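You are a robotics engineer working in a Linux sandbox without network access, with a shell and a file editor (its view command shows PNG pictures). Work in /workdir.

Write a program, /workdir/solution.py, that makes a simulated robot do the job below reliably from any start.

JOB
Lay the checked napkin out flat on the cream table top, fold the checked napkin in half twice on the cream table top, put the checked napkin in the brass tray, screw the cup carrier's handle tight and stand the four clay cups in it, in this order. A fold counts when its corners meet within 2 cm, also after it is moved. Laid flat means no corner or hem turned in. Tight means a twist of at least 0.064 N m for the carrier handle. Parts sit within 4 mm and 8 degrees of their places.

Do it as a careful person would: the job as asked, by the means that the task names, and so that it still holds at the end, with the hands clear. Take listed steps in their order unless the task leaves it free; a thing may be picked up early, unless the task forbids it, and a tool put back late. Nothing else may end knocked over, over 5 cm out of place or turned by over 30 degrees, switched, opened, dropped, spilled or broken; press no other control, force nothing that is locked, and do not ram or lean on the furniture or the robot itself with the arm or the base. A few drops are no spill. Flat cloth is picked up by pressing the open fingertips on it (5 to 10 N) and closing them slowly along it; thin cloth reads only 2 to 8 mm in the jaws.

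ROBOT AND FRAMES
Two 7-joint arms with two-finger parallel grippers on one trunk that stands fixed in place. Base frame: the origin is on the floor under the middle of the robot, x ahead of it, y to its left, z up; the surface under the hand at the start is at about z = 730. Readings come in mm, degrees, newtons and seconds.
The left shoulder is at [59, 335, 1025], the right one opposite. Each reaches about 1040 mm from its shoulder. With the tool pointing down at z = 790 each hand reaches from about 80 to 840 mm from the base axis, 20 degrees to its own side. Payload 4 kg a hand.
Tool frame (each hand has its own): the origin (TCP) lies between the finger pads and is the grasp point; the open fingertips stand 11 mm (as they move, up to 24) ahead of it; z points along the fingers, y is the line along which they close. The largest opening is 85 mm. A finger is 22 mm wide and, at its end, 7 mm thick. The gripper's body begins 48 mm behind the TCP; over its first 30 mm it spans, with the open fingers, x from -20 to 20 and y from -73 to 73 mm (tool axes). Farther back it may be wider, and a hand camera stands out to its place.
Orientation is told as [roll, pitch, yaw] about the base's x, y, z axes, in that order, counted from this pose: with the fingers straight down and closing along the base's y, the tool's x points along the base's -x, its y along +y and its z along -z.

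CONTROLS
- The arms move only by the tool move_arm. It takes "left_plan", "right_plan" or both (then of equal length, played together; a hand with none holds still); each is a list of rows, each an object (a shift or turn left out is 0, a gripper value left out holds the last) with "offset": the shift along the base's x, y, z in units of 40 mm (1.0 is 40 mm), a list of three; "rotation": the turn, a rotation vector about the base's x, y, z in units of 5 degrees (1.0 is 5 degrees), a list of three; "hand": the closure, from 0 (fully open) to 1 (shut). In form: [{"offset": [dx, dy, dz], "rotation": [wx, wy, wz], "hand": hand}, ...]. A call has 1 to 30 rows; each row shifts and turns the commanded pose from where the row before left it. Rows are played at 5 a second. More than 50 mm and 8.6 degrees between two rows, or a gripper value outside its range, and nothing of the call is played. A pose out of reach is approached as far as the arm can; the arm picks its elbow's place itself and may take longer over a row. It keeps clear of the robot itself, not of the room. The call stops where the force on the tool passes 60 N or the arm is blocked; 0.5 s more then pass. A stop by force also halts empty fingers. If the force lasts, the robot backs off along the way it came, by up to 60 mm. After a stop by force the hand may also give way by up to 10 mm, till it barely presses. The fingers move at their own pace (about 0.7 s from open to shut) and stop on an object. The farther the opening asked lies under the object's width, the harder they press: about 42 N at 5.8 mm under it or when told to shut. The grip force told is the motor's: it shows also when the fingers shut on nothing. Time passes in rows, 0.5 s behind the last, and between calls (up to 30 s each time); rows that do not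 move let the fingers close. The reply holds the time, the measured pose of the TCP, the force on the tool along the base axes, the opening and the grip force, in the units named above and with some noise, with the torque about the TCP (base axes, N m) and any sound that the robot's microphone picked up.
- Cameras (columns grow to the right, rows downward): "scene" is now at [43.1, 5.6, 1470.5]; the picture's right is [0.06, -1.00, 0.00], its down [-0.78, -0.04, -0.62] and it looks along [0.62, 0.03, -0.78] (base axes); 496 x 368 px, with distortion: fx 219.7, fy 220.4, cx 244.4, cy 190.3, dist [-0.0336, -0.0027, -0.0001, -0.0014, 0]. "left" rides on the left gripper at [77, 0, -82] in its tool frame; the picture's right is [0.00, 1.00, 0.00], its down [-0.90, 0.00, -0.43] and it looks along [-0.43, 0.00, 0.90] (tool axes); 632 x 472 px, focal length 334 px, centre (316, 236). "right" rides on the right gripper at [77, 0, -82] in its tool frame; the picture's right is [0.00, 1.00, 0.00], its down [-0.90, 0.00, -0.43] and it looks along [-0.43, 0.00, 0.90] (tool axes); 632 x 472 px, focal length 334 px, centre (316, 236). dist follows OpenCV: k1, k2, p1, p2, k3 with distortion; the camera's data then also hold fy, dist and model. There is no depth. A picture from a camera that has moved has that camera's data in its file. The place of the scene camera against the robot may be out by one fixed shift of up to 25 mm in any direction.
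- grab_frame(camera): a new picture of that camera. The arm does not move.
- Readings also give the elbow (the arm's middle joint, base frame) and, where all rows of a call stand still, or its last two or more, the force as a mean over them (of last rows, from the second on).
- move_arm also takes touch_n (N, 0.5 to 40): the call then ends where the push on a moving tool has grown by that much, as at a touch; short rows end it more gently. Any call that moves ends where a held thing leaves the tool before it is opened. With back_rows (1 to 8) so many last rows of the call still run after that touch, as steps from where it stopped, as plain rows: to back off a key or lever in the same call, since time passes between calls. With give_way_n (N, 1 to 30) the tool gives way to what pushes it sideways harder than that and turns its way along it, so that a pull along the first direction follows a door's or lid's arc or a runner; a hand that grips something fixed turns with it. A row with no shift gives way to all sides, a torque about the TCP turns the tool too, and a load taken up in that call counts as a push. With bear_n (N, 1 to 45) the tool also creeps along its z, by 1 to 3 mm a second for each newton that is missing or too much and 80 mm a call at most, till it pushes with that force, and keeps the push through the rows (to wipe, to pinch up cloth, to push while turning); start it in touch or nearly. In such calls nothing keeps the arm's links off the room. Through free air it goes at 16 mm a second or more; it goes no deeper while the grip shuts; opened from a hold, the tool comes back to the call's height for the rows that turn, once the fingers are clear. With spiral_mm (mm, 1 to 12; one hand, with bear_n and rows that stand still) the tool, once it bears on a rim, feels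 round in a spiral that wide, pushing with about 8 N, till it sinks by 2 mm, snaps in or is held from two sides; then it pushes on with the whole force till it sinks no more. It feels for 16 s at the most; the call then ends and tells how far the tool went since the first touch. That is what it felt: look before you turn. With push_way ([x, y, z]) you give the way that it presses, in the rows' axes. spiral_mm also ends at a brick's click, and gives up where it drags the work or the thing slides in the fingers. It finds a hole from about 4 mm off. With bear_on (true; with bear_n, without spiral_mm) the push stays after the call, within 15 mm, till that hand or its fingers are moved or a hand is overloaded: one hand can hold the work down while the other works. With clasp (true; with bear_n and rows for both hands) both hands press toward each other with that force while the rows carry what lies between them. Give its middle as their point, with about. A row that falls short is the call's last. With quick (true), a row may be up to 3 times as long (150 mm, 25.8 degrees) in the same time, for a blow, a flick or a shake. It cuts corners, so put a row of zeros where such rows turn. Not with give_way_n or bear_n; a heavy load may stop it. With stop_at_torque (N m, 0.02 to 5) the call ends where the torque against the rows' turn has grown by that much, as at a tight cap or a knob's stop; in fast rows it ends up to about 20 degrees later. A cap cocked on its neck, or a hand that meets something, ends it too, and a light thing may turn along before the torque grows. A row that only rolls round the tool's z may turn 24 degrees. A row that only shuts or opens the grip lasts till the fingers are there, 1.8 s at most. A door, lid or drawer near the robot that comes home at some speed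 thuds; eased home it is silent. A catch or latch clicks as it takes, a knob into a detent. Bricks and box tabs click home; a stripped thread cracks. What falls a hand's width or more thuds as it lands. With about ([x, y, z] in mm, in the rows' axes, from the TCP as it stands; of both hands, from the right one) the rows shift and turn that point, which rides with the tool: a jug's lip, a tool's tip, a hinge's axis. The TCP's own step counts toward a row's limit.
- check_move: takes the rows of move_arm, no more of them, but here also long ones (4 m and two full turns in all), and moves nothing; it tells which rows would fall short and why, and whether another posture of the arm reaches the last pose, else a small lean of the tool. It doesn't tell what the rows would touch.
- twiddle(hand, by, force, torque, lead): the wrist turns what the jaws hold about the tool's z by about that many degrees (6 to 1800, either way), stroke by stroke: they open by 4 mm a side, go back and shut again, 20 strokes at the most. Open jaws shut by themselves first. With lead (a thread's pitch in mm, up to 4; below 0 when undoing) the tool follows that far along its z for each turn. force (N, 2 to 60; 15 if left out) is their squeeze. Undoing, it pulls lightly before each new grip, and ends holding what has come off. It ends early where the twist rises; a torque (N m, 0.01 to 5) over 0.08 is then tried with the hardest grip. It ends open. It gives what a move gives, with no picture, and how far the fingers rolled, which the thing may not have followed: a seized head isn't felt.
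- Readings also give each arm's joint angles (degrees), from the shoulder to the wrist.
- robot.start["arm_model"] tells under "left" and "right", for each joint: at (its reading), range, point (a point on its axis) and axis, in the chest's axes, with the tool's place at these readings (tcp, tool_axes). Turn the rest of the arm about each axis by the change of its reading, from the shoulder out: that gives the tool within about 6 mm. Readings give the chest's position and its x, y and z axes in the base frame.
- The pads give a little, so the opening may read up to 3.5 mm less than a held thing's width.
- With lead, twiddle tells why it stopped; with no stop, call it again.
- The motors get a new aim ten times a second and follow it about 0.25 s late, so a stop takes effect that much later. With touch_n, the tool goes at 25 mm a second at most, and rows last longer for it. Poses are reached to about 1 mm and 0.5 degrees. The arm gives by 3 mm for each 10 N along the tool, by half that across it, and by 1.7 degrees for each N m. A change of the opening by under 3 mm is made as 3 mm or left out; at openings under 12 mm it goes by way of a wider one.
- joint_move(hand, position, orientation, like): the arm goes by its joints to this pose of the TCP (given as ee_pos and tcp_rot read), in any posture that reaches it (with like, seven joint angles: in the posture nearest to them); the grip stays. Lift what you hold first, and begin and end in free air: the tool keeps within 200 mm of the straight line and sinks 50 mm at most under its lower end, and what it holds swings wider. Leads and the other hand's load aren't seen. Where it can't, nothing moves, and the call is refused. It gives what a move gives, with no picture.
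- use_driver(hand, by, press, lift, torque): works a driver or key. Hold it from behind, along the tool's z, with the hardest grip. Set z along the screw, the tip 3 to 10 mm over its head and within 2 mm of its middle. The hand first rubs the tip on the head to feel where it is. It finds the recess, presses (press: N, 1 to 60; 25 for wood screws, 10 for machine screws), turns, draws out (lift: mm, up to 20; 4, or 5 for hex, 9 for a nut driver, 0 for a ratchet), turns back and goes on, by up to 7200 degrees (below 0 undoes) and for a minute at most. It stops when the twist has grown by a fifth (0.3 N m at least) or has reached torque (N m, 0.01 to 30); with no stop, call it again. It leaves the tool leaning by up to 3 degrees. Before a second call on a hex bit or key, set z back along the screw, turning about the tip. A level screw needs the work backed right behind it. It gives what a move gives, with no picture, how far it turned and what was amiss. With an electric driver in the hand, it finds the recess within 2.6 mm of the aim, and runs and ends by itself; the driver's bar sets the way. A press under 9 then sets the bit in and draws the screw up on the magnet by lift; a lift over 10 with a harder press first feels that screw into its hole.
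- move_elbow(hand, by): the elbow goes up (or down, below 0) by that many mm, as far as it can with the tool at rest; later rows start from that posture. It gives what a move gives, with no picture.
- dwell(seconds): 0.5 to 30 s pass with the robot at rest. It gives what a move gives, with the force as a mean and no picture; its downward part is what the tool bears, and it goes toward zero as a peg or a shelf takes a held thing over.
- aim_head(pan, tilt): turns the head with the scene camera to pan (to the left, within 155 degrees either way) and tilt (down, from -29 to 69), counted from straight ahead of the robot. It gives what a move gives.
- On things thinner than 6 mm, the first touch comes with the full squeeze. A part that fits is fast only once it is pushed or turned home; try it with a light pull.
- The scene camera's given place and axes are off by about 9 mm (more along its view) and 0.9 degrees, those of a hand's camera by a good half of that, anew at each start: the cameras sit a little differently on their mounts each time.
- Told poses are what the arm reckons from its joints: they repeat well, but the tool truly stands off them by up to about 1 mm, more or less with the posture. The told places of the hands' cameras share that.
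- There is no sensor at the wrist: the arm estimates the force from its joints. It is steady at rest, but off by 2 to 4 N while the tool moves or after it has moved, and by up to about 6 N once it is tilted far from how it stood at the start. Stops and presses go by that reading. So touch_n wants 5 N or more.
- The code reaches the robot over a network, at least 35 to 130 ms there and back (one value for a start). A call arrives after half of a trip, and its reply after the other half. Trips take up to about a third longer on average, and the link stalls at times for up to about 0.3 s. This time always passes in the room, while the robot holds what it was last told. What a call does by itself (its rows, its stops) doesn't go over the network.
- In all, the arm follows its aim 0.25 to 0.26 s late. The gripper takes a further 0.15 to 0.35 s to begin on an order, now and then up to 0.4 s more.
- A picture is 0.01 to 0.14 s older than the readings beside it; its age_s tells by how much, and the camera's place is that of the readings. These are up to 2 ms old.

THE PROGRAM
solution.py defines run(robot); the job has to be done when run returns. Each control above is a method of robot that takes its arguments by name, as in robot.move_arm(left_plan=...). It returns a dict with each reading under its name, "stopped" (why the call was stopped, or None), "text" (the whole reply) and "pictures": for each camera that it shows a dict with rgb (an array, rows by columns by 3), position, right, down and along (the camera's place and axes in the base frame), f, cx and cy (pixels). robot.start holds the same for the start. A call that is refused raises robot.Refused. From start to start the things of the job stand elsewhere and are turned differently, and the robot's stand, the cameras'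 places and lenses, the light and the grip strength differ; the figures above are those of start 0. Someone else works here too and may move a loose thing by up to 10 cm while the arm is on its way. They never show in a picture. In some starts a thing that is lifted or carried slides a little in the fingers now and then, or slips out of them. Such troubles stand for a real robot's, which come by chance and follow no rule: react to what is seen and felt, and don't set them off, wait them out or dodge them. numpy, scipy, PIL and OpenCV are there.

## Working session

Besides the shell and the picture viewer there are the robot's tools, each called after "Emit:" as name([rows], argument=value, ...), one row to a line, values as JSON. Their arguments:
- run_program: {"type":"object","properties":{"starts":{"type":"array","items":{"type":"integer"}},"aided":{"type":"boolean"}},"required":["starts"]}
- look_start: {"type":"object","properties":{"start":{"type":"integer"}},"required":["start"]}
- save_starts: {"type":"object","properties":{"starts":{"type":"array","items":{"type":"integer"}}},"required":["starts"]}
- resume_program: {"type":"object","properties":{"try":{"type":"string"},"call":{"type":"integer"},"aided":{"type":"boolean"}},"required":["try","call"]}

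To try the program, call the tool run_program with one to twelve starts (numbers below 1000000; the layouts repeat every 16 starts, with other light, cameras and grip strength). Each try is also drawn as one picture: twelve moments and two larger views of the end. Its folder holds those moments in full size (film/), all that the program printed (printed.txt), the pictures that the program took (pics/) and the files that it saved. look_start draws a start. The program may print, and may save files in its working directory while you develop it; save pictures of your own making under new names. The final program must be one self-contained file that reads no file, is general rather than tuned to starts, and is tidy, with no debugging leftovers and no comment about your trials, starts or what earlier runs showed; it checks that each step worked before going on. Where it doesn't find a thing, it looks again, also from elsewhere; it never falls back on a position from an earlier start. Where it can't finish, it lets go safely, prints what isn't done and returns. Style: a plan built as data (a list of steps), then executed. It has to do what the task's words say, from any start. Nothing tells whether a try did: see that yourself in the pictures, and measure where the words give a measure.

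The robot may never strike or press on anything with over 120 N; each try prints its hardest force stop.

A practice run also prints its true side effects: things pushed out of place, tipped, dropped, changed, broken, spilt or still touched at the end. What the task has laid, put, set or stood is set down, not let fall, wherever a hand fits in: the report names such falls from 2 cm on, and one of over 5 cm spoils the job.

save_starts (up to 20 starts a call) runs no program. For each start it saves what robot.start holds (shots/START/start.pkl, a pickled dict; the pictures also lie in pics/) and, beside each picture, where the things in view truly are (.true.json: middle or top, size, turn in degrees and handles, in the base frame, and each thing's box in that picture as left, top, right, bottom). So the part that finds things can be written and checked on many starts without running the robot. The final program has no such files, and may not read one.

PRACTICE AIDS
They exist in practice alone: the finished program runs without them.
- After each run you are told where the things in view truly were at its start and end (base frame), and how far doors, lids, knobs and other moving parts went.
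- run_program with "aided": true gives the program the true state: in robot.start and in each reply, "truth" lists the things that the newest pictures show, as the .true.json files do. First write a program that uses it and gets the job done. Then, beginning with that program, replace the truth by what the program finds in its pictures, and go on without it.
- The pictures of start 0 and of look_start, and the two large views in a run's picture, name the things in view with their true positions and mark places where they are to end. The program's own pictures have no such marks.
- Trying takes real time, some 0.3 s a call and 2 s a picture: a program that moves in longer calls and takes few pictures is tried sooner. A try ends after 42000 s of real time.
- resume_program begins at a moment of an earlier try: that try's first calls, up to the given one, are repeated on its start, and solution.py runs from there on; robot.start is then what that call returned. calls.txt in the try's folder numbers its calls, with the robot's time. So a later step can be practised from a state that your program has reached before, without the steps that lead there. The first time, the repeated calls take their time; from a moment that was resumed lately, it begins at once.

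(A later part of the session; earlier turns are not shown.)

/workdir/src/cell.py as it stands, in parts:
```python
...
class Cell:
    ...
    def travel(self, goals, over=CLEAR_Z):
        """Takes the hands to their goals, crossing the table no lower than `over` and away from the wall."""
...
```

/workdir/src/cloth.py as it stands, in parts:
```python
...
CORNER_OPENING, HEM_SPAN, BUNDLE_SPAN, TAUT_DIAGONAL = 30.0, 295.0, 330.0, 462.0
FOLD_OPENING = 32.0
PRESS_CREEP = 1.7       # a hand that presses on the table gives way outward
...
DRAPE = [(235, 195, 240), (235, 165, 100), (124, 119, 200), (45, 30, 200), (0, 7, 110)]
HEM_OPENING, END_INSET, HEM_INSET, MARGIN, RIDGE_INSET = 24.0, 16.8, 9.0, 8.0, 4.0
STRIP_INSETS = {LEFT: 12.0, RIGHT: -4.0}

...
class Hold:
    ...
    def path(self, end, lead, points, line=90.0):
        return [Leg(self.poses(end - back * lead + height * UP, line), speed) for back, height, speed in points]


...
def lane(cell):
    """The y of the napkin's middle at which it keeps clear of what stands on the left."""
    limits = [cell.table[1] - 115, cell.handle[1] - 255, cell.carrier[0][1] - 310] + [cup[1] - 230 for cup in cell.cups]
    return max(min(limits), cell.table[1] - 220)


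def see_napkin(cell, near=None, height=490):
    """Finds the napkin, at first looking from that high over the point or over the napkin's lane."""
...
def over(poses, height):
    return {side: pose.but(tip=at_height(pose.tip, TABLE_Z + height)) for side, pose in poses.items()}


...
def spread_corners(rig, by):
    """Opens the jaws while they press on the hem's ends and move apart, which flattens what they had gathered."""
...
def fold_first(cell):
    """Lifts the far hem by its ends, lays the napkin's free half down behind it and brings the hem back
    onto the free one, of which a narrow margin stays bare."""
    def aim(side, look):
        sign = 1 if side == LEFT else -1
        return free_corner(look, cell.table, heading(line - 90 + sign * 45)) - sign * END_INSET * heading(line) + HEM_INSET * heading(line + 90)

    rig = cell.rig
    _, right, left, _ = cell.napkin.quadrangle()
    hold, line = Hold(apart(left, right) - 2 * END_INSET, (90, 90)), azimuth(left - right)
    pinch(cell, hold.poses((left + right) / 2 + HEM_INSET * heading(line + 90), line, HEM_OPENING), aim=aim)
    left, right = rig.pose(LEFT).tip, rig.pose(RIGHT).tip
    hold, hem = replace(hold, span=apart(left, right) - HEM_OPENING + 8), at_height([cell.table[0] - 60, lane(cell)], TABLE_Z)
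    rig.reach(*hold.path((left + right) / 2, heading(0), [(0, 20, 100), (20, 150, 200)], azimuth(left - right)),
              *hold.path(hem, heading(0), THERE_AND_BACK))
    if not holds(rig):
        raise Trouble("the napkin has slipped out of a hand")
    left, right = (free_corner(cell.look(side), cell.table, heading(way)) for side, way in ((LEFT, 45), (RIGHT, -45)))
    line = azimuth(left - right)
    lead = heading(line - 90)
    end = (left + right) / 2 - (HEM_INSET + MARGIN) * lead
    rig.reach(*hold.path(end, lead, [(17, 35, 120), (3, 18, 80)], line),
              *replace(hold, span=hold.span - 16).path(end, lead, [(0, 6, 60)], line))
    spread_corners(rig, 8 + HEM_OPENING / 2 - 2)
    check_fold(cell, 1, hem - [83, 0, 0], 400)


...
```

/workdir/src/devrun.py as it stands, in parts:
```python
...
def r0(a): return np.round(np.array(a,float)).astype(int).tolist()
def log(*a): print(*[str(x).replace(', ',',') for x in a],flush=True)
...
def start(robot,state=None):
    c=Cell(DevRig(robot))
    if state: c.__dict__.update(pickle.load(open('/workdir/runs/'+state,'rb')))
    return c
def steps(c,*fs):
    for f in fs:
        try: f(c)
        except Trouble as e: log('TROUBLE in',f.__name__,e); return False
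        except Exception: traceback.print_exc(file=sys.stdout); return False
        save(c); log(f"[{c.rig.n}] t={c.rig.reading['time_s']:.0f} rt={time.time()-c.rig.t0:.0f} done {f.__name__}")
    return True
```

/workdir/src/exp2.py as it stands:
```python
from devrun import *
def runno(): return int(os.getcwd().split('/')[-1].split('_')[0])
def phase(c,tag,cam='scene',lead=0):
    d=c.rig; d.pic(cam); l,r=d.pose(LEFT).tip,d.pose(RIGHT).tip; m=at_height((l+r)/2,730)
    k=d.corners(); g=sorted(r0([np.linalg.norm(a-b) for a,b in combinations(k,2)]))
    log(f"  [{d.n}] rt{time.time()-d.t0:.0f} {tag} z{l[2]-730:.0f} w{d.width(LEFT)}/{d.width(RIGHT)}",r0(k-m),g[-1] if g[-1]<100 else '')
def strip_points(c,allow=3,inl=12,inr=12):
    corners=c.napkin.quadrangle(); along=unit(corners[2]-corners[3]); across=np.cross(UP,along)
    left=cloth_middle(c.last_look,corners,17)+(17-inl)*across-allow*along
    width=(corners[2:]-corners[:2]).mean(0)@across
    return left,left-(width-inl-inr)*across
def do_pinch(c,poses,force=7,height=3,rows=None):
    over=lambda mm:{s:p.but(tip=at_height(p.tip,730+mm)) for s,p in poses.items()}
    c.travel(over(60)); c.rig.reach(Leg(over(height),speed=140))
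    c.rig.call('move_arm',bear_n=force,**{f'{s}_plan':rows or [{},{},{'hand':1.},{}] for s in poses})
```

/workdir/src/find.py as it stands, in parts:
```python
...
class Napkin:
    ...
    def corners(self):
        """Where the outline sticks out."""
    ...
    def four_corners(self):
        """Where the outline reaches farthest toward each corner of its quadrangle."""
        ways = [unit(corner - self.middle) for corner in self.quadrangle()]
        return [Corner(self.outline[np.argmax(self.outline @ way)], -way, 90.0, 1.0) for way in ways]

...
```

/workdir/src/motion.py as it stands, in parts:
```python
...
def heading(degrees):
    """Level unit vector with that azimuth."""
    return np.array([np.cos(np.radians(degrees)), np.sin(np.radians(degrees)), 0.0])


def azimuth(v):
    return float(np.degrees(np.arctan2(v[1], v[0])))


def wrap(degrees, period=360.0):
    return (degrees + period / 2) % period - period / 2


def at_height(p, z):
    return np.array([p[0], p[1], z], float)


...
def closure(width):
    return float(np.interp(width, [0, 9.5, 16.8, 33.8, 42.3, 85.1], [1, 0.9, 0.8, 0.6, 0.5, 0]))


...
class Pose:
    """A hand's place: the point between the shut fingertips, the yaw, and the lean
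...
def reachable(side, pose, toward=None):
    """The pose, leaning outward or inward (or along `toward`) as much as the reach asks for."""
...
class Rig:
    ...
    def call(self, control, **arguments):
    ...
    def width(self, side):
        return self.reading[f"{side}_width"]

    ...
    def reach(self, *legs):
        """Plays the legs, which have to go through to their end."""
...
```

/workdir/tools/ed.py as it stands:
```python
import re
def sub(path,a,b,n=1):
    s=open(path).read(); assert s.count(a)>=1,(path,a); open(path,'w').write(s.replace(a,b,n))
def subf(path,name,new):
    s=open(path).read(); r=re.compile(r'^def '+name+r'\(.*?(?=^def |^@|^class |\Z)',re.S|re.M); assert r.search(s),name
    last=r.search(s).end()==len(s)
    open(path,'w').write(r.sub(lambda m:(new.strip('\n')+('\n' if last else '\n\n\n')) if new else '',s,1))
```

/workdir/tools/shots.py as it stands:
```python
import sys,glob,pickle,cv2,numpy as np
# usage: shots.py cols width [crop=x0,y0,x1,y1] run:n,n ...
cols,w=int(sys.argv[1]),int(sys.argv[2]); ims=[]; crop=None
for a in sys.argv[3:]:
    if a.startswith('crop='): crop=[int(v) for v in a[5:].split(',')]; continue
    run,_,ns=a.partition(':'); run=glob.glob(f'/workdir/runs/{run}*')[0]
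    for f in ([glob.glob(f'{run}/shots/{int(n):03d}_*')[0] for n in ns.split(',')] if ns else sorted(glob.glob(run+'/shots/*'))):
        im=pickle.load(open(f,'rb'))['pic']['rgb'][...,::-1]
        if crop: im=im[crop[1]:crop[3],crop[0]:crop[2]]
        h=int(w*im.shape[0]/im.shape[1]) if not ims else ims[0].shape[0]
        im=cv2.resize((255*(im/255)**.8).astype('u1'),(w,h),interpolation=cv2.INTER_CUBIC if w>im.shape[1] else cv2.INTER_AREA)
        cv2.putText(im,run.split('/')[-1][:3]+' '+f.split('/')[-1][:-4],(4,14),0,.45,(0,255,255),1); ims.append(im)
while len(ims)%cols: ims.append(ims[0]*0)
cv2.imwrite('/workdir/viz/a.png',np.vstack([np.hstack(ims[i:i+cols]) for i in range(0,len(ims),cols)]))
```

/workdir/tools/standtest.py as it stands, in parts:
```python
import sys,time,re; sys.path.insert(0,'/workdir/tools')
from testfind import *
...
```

Emit:
resume_program(try="047_start1", call=40, aided=true)

```text
start 1: the program ran to its end; ended at 204 s after 55 calls; force stops 0; side effects: none; picture: runs/082_start1/film.png
truly, at the start (base frame, mm): checked napkin middle [676.0, -50.0, 746.0], its own corners [[720.0, 58.0, 738.0], [650.0, -24.0, 730.0], [648.0, -169.0, 757.0], [760.0, -65.0, 732.0]], 19% lying open; cream table top top [670.0, 10.0, 730.0], turned -90.0 degrees; tea tray top [555.0, -289.0, 734.0], turned -81.0 degrees; cup carrier middle [465.0, 384.0, 753.0], turned 96.0 degrees; clay tea cup middle [615.0, 265.0, 762.0], turned -154.0 degrees; clay tea cup middle [611.0, 405.0, 762.0], turned 141.0 degrees; clay tea cup middle [710.0, 442.0, 762.0], turned -91.0 degrees; clay tea cup middle [715.0, 275.0, 762.0], turned -89.0 degrees; carrier handle middle [674.0, 161.0, 793.0], turned -57.0 degrees; brass tray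 middle [555.0, -289.0, 741.0], turned -81.0 degrees
truly, at the end (base frame, mm): checked napkin middle [628.0, -272.0, 737.0], its own corners [[547.0, -351.0, 735.0], [537.0, -343.0, 738.0], [554.0, -365.0, 737.0], [563.0, -362.0, 739.0]], 27% lying open; cream table top top [670.0, 10.0, 730.0], turned -90.0 degrees; tea tray top [629.0, -272.0, 734.0], turned -90.0 degrees; cup carrier middle [465.0, 384.0, 753.0], turned 96.0 degrees; clay tea cup middle [615.0, 265.0, 762.0], turned -154.0 degrees; clay tea cup middle [611.0, 405.0, 762.0], turned 141.0 degrees; clay tea cup middle [710.0, 442.0, 762.0], turned -91.0 degrees; clay tea cup middle [715.0, 275.0, 762.0], turned -89.0 degrees; carrier handle middle [674.0, 161.0, 793.0], turned -57.0 degrees; brass tray middle [629.0, -272.0, 741.0], turned -90.0 degrees; carrier leaflet middle [863.0, 215.0, 863.0], turned -88.0 degrees; microwave door middle [628.0, -704.0, 1051.0], turned to 0.0 degrees (shut 0.0, open 100.0)
truly, parts that move: microwave door turns from 0 (shut) to 100 (open) degrees: 0 at the start, 0 to 0 on the way, 0 at the end; microwave turntable turns from 0 (shut) to 90 (open) degrees: 0 at the start, 0 to 0 on the way, 0 at the end
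[2] nap 0.94 s[324,328,322,320] b[0,6,2,1] tips 465/445 | 0.95 diag 473/455 [[33,60,6],[-298,41,2],[-292,-283,2],[33,-271,3]]
[10] nap 0.96 s[329,331,325,326] b[1,4,0,1] tips 462/461 | 0.97 diag 471/469 [[33,58,4],[-300,47,3],[-290,-285,2],[40,-276,3]]
[10] t=111 rt=75 done lay_flat
   free [41,-277,0] true [[33,58,4],[-300,47,3],[-290,-285,2],[40,-276,3]]
   free [32,58,0] true 
   aim l[1.5,3.2] at[-0.4,-5.2,2.7] r[-2.7,-1.9] at[0.9,3.0,1.7]
   pinch l[21,38] y182 l0  r[32,-259] y182 l0  22.8:2.9,6,6/1.6,34,7 25.0:1.6,34,1/1.6,34,7
   free [-68,41,0] true 
   free [-79,-291,0] true [[-119,35,53],[-67,41,3],[-80,-291,4],[-122,-263,50]]
   down [[598,21,3],[604,49,2],[591,-281,5],[587,-255,3]] [585,16,737] [575,-246,737]
[28] nap 0.49 s[165,329,161,338] b[5,1,0,1] | top-bot left[1,0][-5,-9,1] right[2,3][-5,5,2] len 337/323
[28] t=141 rt=376 done fold_first
   band2 0.6
   band9 0.7
   aim l[0.9,2.0] at[0.8,-1.6,5.8] r[13.2,-0.6] at[1.5,-0.3,2.3]
   pinch l[-229,-121] y178 l20  r[-85,-127] y178 l0  52.4:6.7,14,7/5.1,5,8 54.3:2.4,31,2/1.9,34,2
[39] nap 0.25 s[170,165,170,168] b[6,3,3,7] | GAP 18 [[0,6,0,1],[1,-10,8,1],[2,-1,-6,3],[3,4,-2,7]]
[39] t=167 rt=692 done fold_second
[45] t=179 rt=737 done fetch_tray
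[47] nap 0.25 s[169,165,169,169] b[6,4,3,7] | GAP 18 [[0,6,0,1],[1,-10,8,1],[2,-1,-6,3],[3,4,-2,7]]
[55] nap 0.26 s[172,164,166,177] b[17,1,4,2] | GAP 32 [[0,-3,4,5],[2,4,-10,7],[1,-13,12,8],[3,13,-7,9]]
[55] t=204 rt=974 done put_in_tray
['92.2:1.9,34,2/1.9,34,0']
```

```bash
cd /workdir; ls runs/082_start1/shots | tr '\n' ' '; python3 tools/shots.py 3 600 crop=100,20,532,342 082_start1:23,24,28,30,39,49,55 2>&1 | tail -3
```

```text
002_right.pkl 004_right.pkl 010_right.pkl 012_right.pkl 013_left.pkl 020_left.pkl 021_right.pkl 023_left.pkl 024_right.pkl 028_right.pkl 030_right.pkl 031_left.pkl 039_right.pkl 041_right.pkl 043_right.pkl 047_right.pkl 049_right.pkl 055_right.pkl 
```

View /workdir/viz/a.png

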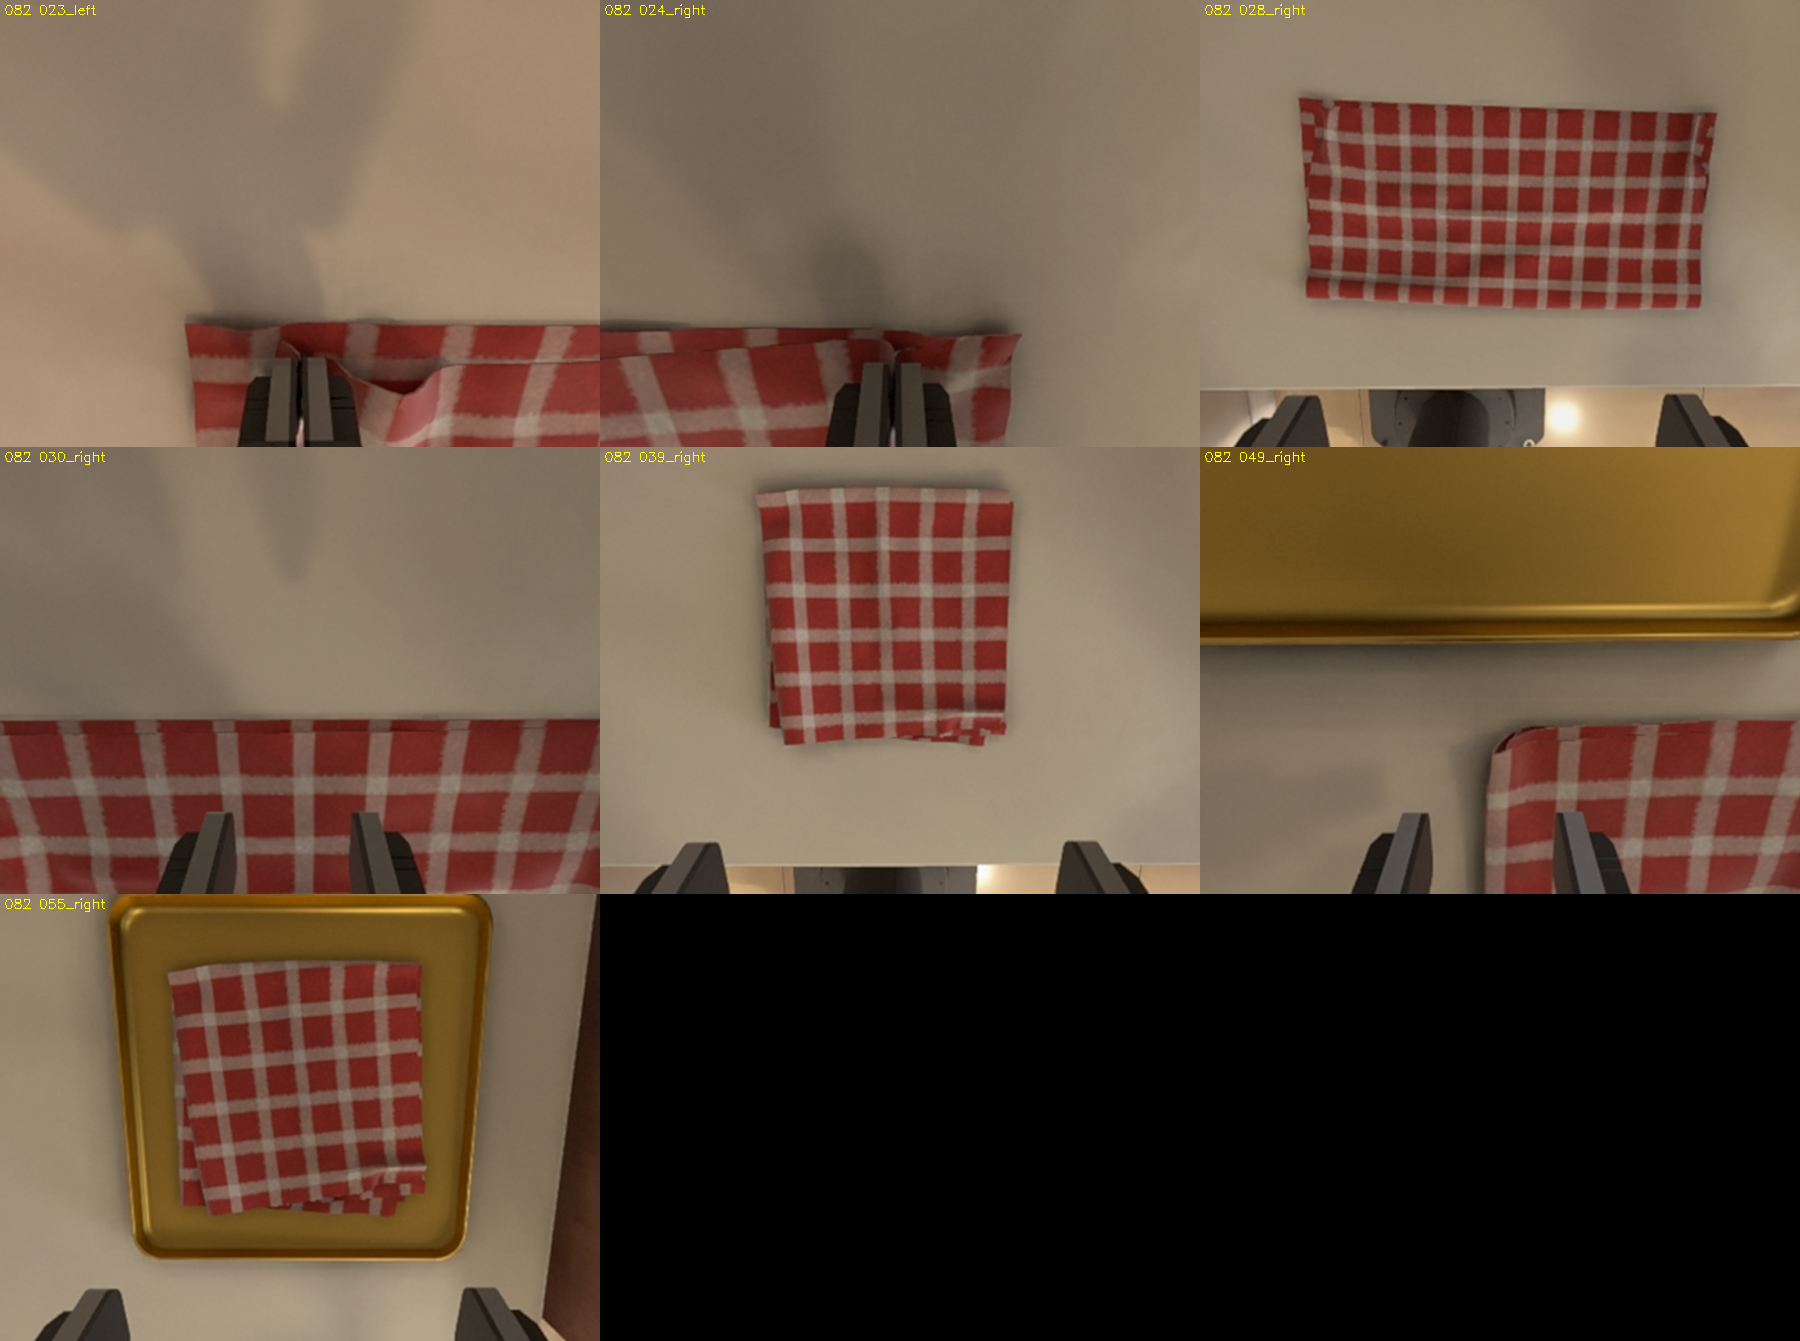

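```bash
cd /workdir
cat > /tmp/e.py <<'E'
import sys; sys.path.insert(0,'/workdir/tools')
from ed import *
P='/workdir/src/cloth.py'
sub(P,"FOLD_OPENING = 32.0","FOLD_OPENING = 38.0")
sub(P,"24.0, 16.8, 9.0, 8.0, 4.0","24.0, 16.8, 9.0, 10.0, 4.0")
sub(P,"RIGHT: -4.0}","RIGHT: -5.0}")
sub(P,"spread_corners(rig, 8 + HEM_OPENING / 2 - 2)","spread_corners(rig, 21)")
E
python3 /tmp/e.py; cat > src/exp7.py <<'E'
from devjob import *
from exp2 import phase
def corner_carry(c,tip,inward,end,lead,op=34,inset=22,high=True,along=None):
    d=c.rig; yaw=azimuth(inward) if along is None else along
    pose=reachable(RIGHT,Pose(at_height(tip+inset*inward,730),yaw,width=op)); P={RIGHT:pose}
    c.travel(over(P,60)); d.pic(RIGHT); d.reach(Leg(over(P,20),speed=140),Leg(over(P,7),speed=140))
    d.call('move_arm',bear_n=7,right_plan=[{}]*4); d.call('move_arm',right_plan=[{'hand':1.}])
    if d.reading['right_grasp_force']<24: d.call('move_arm',right_plan=[{'hand':closure(d.width(RIGHT)+3.5)},{'hand':1.}])
    log('   grip',*d.grips[-2:]); yaw2=yaw+wrap(lead+180-azimuth(inward)); L=heading(lead)
    at=lambda back,z,w=None:{RIGHT:reachable(RIGHT,Pose(end-back*L+z*UP,yaw2,width=w))}
    d.reach(Leg({RIGHT:pose.but(tip=pose.tip+60*inward+250*UP,width=None)},speed=200),Leg(at(290,250)))
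    d.pic('scene'); log('   hang',r0(d.corners()-d.pose(RIGHT).tip))
    d.reach(Leg(at(290,215),speed=100),Leg(at(170,160),speed=200),Leg(at(50,35),speed=200),Leg(at(0,8),speed=110))
    d.call('move_arm',bear_n=4,right_plan=[{},{},{'hand':closure(op)},{}]); d.reach(Leg(at(0,60)))
    cloth.see_napkin(c,end-100*L,340)
E
cat > solution.py <<'E'
import sys; sys.path.insert(0,'/workdir/src')
from exp7 import *
def run(robot):
    c=start(robot,'047_start1/states/040.pkl'); RIG[:]=[c.rig]
    if steps(c,lay_flat,fold_first,fold_second):
        q=c.napkin.four_corners()[2]; end=at_height([c.table[0]-20,lane(c)],730)
        corner_carry(c,q.tip,q.inward,end,0)
        corner_carry(c,end+22*heading(0),heading(180),end,0)
E
```

```text
(no output)
```

Emit:
resume_program(try="047_start1", call=40, aided=true)

```text
start 1: the program ran to its end; ended at 219 s after 65 calls; force stops 0; side effects: none; picture: runs/083_start1/film.png
truly, at the start (base frame, mm): checked napkin middle [676.0, -50.0, 746.0], its own corners [[720.0, 58.0, 738.0], [650.0, -24.0, 730.0], [648.0, -169.0, 757.0], [760.0, -65.0, 732.0]], 19% lying open; cream table top top [670.0, 10.0, 730.0], turned -90.0 degrees; tea tray top [555.0, -289.0, 734.0], turned -81.0 degrees; cup carrier middle [465.0, 384.0, 753.0], turned 96.0 degrees; clay tea cup middle [615.0, 265.0, 762.0], turned -154.0 degrees; clay tea cup middle [611.0, 405.0, 762.0], turned 141.0 degrees; clay tea cup middle [710.0, 442.0, 762.0], turned -91.0 degrees; clay tea cup middle [715.0, 275.0, 762.0], turned -89.0 degrees; carrier handle middle [674.0, 161.0, 793.0], turned -57.0 degrees; brass tray middle [555.0, -289.0, 741.0], turned -81.0 degrees
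truly, at the end (base frame, mm): checked napkin middle [569.0, -96.0, 740.0], its own corners [[472.0, -99.0, 733.0], [451.0, -93.0, 733.0], [450.0, -79.0, 734.0], [463.0, -86.0, 740.0]], 22% lying open; cream table top top [670.0, 10.0, 730.0], turned -90.0 degrees; tea tray top [854.0, -335.0, 734.0], turned -90.0 degrees; cup carrier middle [465.0, 384.0, 753.0], turned 96.0 degrees; clay tea cup middle [615.0, 265.0, 762.0], turned -154.0 degrees; clay tea cup middle [611.0, 405.0, 762.0], turned 141.0 degrees; clay tea cup middle [710.0, 442.0, 762.0], turned -91.0 degrees; clay tea cup middle [715.0, 275.0, 762.0], turned -89.0 degrees; carrier handle middle [674.0, 161.0, 793.0], turned -57.0 degrees; carrier leaflet middle [863.0, 215.0, 863.0], turned -88.0 degrees
[2] nap 0.94 s[324,328,322,320] b[0,6,2,1] tips 465/445 | 0.95 diag 473/455 [[33,60,6],[-298,41,2],[-292,-283,2],[33,-271,3]]
[10] nap 0.97 s[329,331,326,326] b[1,4,1,0] tips 463/461 | 0.98 diag 473/470 [[34,59,4],[-301,46,3],[-290,-285,2],[41,-276,3]]
[10] t=110 rt=80 done lay_flat
   free [41,-277,0] true [[34,59,4],[-301,46,3],[-290,-285,2],[41,-276,3]]
   free [33,59,0] true 
   aim l[1.6,3.8] at[1.8,-4.2,1.8] r[-3.0,-1.8] at[0.4,5.0,2.0]
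   pinch l[22,38] y182 l0  r[33,-259] y182 l0  23.0:1.6,34,8/3.5,5,6 25.5:1.6,34,8/1.6,34,0
   free [-69,43,0] true 
   free [-76,-288,0] true [[-123,33,48],[-70,43,2],[-76,-288,4],[-122,-267,52]]
   down [[592,26,3],[601,53,2],[596,-277,5],[586,-251,4]] [581,18,736] [575,-243,736]
[28] nap 0.50 s[162,330,170,337] b[2,0,0,5] | top-bot left[1,0][-16,-1,0] right[2,3][-7,15,1] len 336/320
[28] t=142 rt=518 done fold_first
   band2 -8.1
   band9 0.4
   aim l[1.5,1.7] at[2.7,0.0,5.6] r[13.9,-8.8] at[2.0,2.0,1.8]
   pinch l[-227,-128] y180 l20  r[-79,-129] y180 l0  53.7:2.4,15,7/2.9,6,10 55.4:1.9,34,1/1.9,34,-0
[39] nap 0.25 s[164,166,173,171] b[1,5,3,2] | GAP 25 [[1,0,-8,1],[0,16,4,3],[2,-8,-7,3],[3,-8,11,5]]
[39] t=168 rt=959 done fold_second
   grip 78.8:84.8,0,1/6.1,10,6 81.4:84.8,0,1/2.9,34,1
   hang [[-63,-3,-187],[-89,-17,-187],[-89,0,-184],[-85,-3,-168]]
[52] nap 0.23 s[150,158,188,153] b[5,16,20,14] | GAP 29 [[0,13,-9,3],[1,-9,-7,3],[2,-10,9,4],[3,5,6,9]]
   grip 3.7:84.8,0,0/6.1,6,6 5.9:84.8,0,0/3.2,34,1
   hang [[-64,-23,-165],[-78,-19,-180],[-83,-4,-177],[-78,-6,-162]]
[65] nap 0.22 s[150,157,183,151] b[7,16,20,12] | GAP 30 [[0,13,-10,3],[1,-8,-4,3],[2,-9,10,4],[3,4,3,10]]
```

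```bash
cd /workdir
ls runs/083_start1/shots | tr '\n' ' '; python3 tools/shots.py 3 600 crop=100,20,532,342 083_start1:23,24,28,30,39,52 2>&1 | tail -3
```

```text
002_right.pkl 004_right.pkl 010_right.pkl 012_right.pkl 013_left.pkl 020_left.pkl 021_right.pkl 023_left.pkl 024_right.pkl 028_right.pkl 030_right.pkl 031_left.pkl 039_right.pkl 041_right.pkl 047_scene.pkl 052_right.pkl 054_right.pkl 060_scene.pkl 065_right.pkl 
```

View /workdir/viz/a.png

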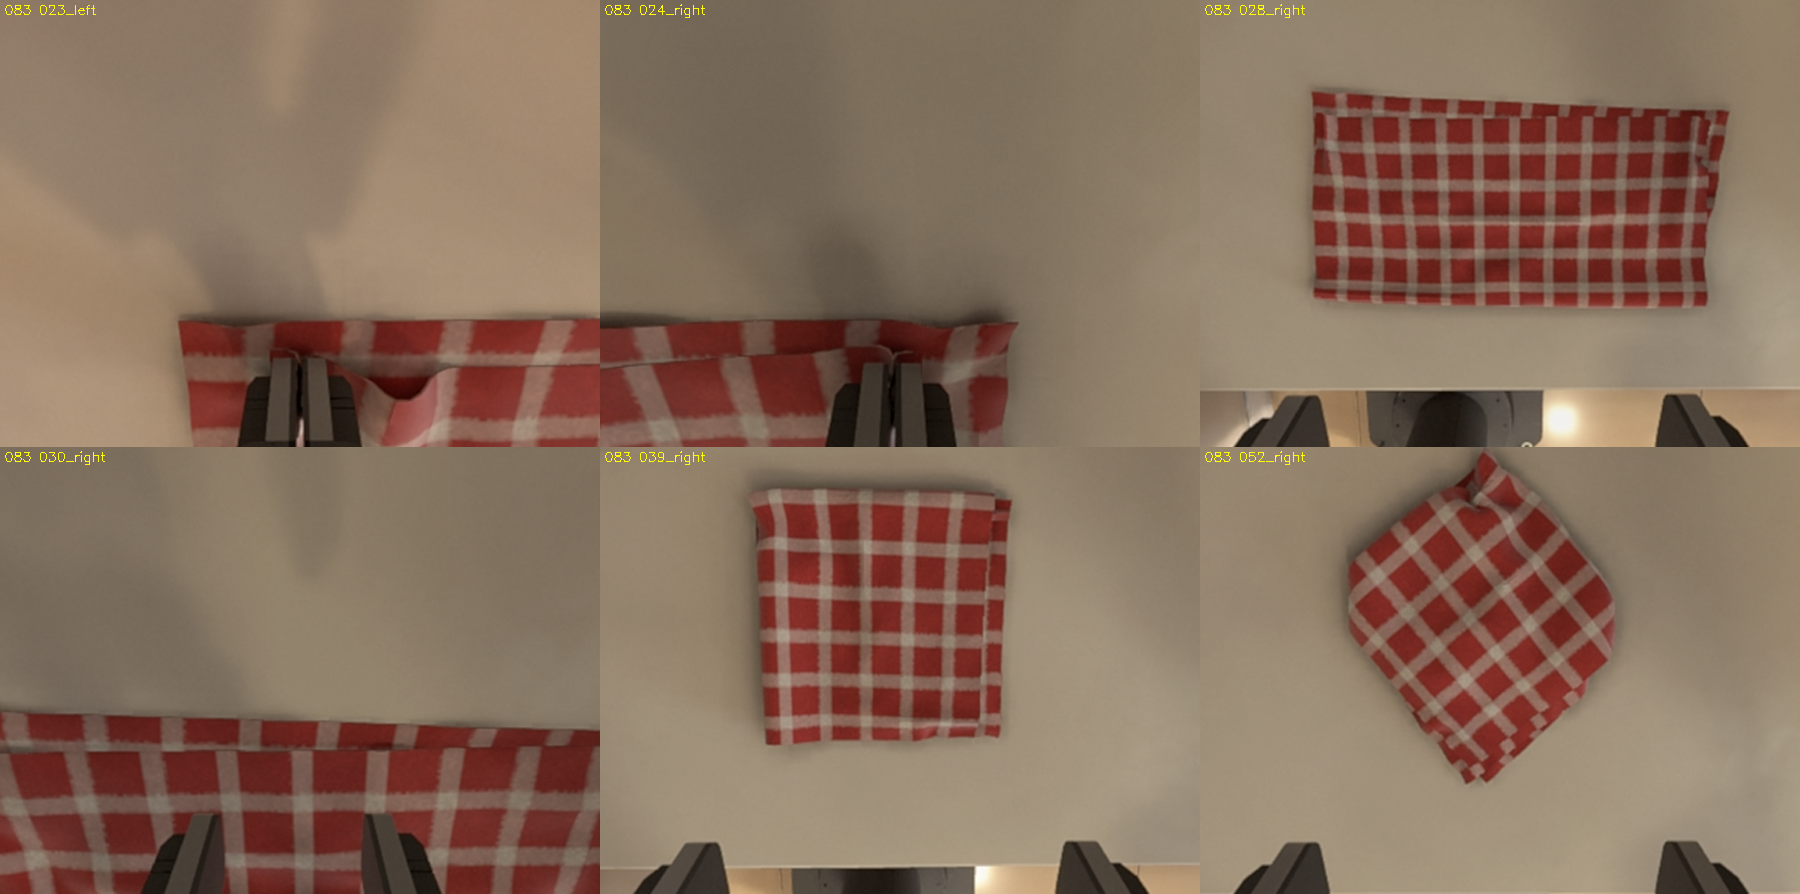

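```bash
cd /workdir; for r in 051 052 053 055 071 072 073; do echo "== $r"; cat runs/${r}_*/printed.txt | cut -c1-210; done
```

```text
== 051
  [4] rt38 pressed 34.1,1,6/34.4,1,8 top 0 bottom 0
  [6] rt66 24.5,1,7/27.6,0,8 top 9 bottom 8
  [8] rt87 21.7,1,7/20.1,2,9 top 13 bottom 12
  [10] rt109 13.6,1,7/14.3,1,8 top 20 bottom 18
  [13] rt275 shut 65.3:2.5,39,6/2.8,10,8 67.1:2.5,39,7/1.9,39,2 top 33 bottom 22
[17] nap 0.26 s[174,166,170,166] b[5,3,1,0] | GAP 23 [[0,12,-7,1],[1,-6,6,1],[2,-6,0,5],[3,0,2,10]]
== 052
  [6] rt83 10.8,1,10/11.2,1,12 z732.0/732.3 top 33 bottom 27
  [7] rt100 10.8,0,6/10.8,0,5 z732.1/732.4 top 33 bottom 27
  [9] rt264 shut z731.9/732.1 64.5:2.8,17,6/2.8,10,6 top 35 bottom 27
[13] nap 0.26 s[173,165,170,167] b[5,2,1,1] | GAP 22 [[0,12,-8,1],[1,-6,4,1],[2,-7,0,5],[3,0,2,11]]
== 053
  [4] rt30 pressed z1 38.4,2,7/38.4,0,8 [[169,-75,12],[161,-84,5],[-169,-90,4],[-163,-83,8]]
  [5] rt59 12.1,1,9/13.6,2,9 z732.1/732.2 top 25 bottom 23
  [6] rt80 12.1,0,0/13.3,0,-0 z734.1/734.0 top 27 bottom 24
  [7] rt160 shut z734.1/734.0 63.7:3.1,5,0/1.9,39,0 top 32 bottom 25
  [8] rt162 pinched z4 3.1,5,0/1.9,39,0 [[154,-76,13],[151,-81,4],[-154,-85,4],[-146,-81,8]]
  [9] rt192 lift z159 3.1,6,-0/1.9,38,1 [[20,-84,9],[12,-76,1],[-7,-80,1],[-10,-80,11]]
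  [10] rt227 hang z166 3.1,5,0/1.9,39,1 [[20,-85,16],[14,-76,7],[-3,-81,6],[-7,-80,17]]
  [13] rt258 third z119 3.1,6,2/1.9,39,2 [[-45,-90,1],[-65,-80,1],[-72,-84,5],[-67,-81,11]]
  [15] rt289 laid z7 3.1,6,1/1.9,39,1 [[-136,-90,1],[-155,-77,1],[-158,-81,5],[-150,-79,11]]
[18] nap 0.26 s[174,165,170,169] b[6,3,1,1] | GAP 24 [[0,14,-8,1],[1,-5,4,1],[2,-8,1,5],[3,0,3,11]]
== 055
[ 596.6787126 -159.4686818  730.       ] [590.52367967   4.65436866 730.        ]
  [8] rt72 1.9,39,8/1.6,39,8 58.5:1.9,39,8/1.6,39,8 top 27 bottom 27
  [8] rt72 pinched z2 1.9,39,8/1.6,39,8 [[159,-65,13],[152,-75,5],[-151,-78,3],[-146,-71,7]]
  [9] rt102 lift z155 1.9,39,1/1.6,39,0 [[18,-71,0],[9,-77,5],[-13,-67,1],[-15,-59,3]]
  [10] rt135 hang z165 1.9,39,1/1.6,38,1 [[24,-72,9],[16,-78,15],[-4,-68,6],[-6,-60,8]]
  [13] rt159 third z119 1.9,39,1/1.6,39,0 [[-59,-73,1],[-65,-76,5],[-78,-68,7],[-79,-58,8]]
  [15] rt188 laid z6 1.9,39,2/1.6,39,0 [[-150,-70,1],[-149,-74,4],[-158,-67,9],[-158,-57,11]]
[18] nap 0.25 s[165,166,164,178] b[5,2,1,4] | GAP 22 [[0,2,-6,1],[1,2,-9,5],[2,-3,2,10],[3,-2,12,12]]
== 071
   band9 -0.4
   band9 1.0
   band3 -4.2
   band9 0.8
   aim l[-0.7,-1.6] at[1.6,-0.9,2.0] r[-2.6,-1.4] at[3.3,1.3,2.2]
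   pinch l[-125,-11] y270 l0  r[-124,-151] y90 l0  72.5:2.4,34,8/3.2,8,11 74.3:2.4,34,8/2.4,34,-0
  [9] rt333 pinched z2 w2.4/2.4 [[153,-71,5],[151,-84,4],[-148,-87,4],[-144,-72,7]] 
  [12] rt524 laid z8 w2.4/2.4 [[-146,-73,1],[-149,-84,1],[-151,-89,5],[-151,-70,7]] 19
  [15] rt573 released z54 w24.3/24.3 [[-145,-73,1],[-147,-84,1],[-150,-89,6],[-149,-70,7]] 19
  [20] rt616 regripped z6 w2.4/2.4 [[-147,-72,1],[-149,-84,1],[-149,-90,5],[-148,-71,8]] 19
['88.2:2.4,34,0/2.4,34,2']
== 072
inset 25 20:56:21
   band9 -0.9
   band9 0.5
   band3 -4.8
   band9 0.5
   aim l[-1.0,-1.8] at[1.3,-1.4,2.7] r[-3.2,-1.5] at[2.4,0.7,2.1]
   pinch l[-125,-11] y270 l0  r[-124,-142] y90 l0  71.9:2.9,7,8/6.1,24,8 73.8:2.4,33,2/2.9,34,1
  [9] rt333 pinched z3 w2.4/2.9 [[151,-79,6],[150,-90,4],[-149,-91,4],[-141,-79,7]] 
  [12] rt499 laid z8 w2.4/2.9 [[-145,-78,1],[-149,-87,1],[-150,-93,5],[-141,-82,9]] 16
  [14] rt544 released z55 w24.3/24.8 [[-144,-78,1],[-148,-86,1],[-149,-92,6],[-141,-82,10]] 17
  [18] rt633 regripped z9 w1.9/1.9 [[-146,-73,1],[-150,-82,1],[-152,-87,6],[-141,-76,10]] 16
['84.9:1.9,34,4/1.9,34,0']
21:10:17
== 073
inset 36 21:11:51
   band9 -0.7
   band9 0.7
   band3 -4.6
   band9 0.3
   aim l[-1.2,-1.4] at[0.2,-1.9,2.3] r[-2.9,-1.1] at[2.9,1.5,2.1]
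   pinch l[-125,-11] y270 l0  r[-124,-131] y90 l0  71.9:2.9,10,10/2.9,9,8 73.7:2.4,33,3/2.4,34,1
  [9] rt268 pinched z2 w2.4/2.4 [[153,-80,5],[151,-93,4],[-155,-89,4],[-146,-76,7]] 
  [12] rt409 laid z7 w2.4/2.4 [[-142,-85,1],[-145,-95,1],[-158,-85,6],[-150,-68,9]] 29
  [14] rt429 released z53 w24.3/24.3 [[-142,-85,1],[-146,-95,1],[-159,-84,6],[-151,-68,9]] 29
  [18] rt465 regripped z9 w1.6/1.9 [[-144,-74,1],[-148,-84,1],[-159,-75,5],[-151,-60,9]] 25
['85.3:1.6,34,1/1.9,34,-1']
21:22:13
```

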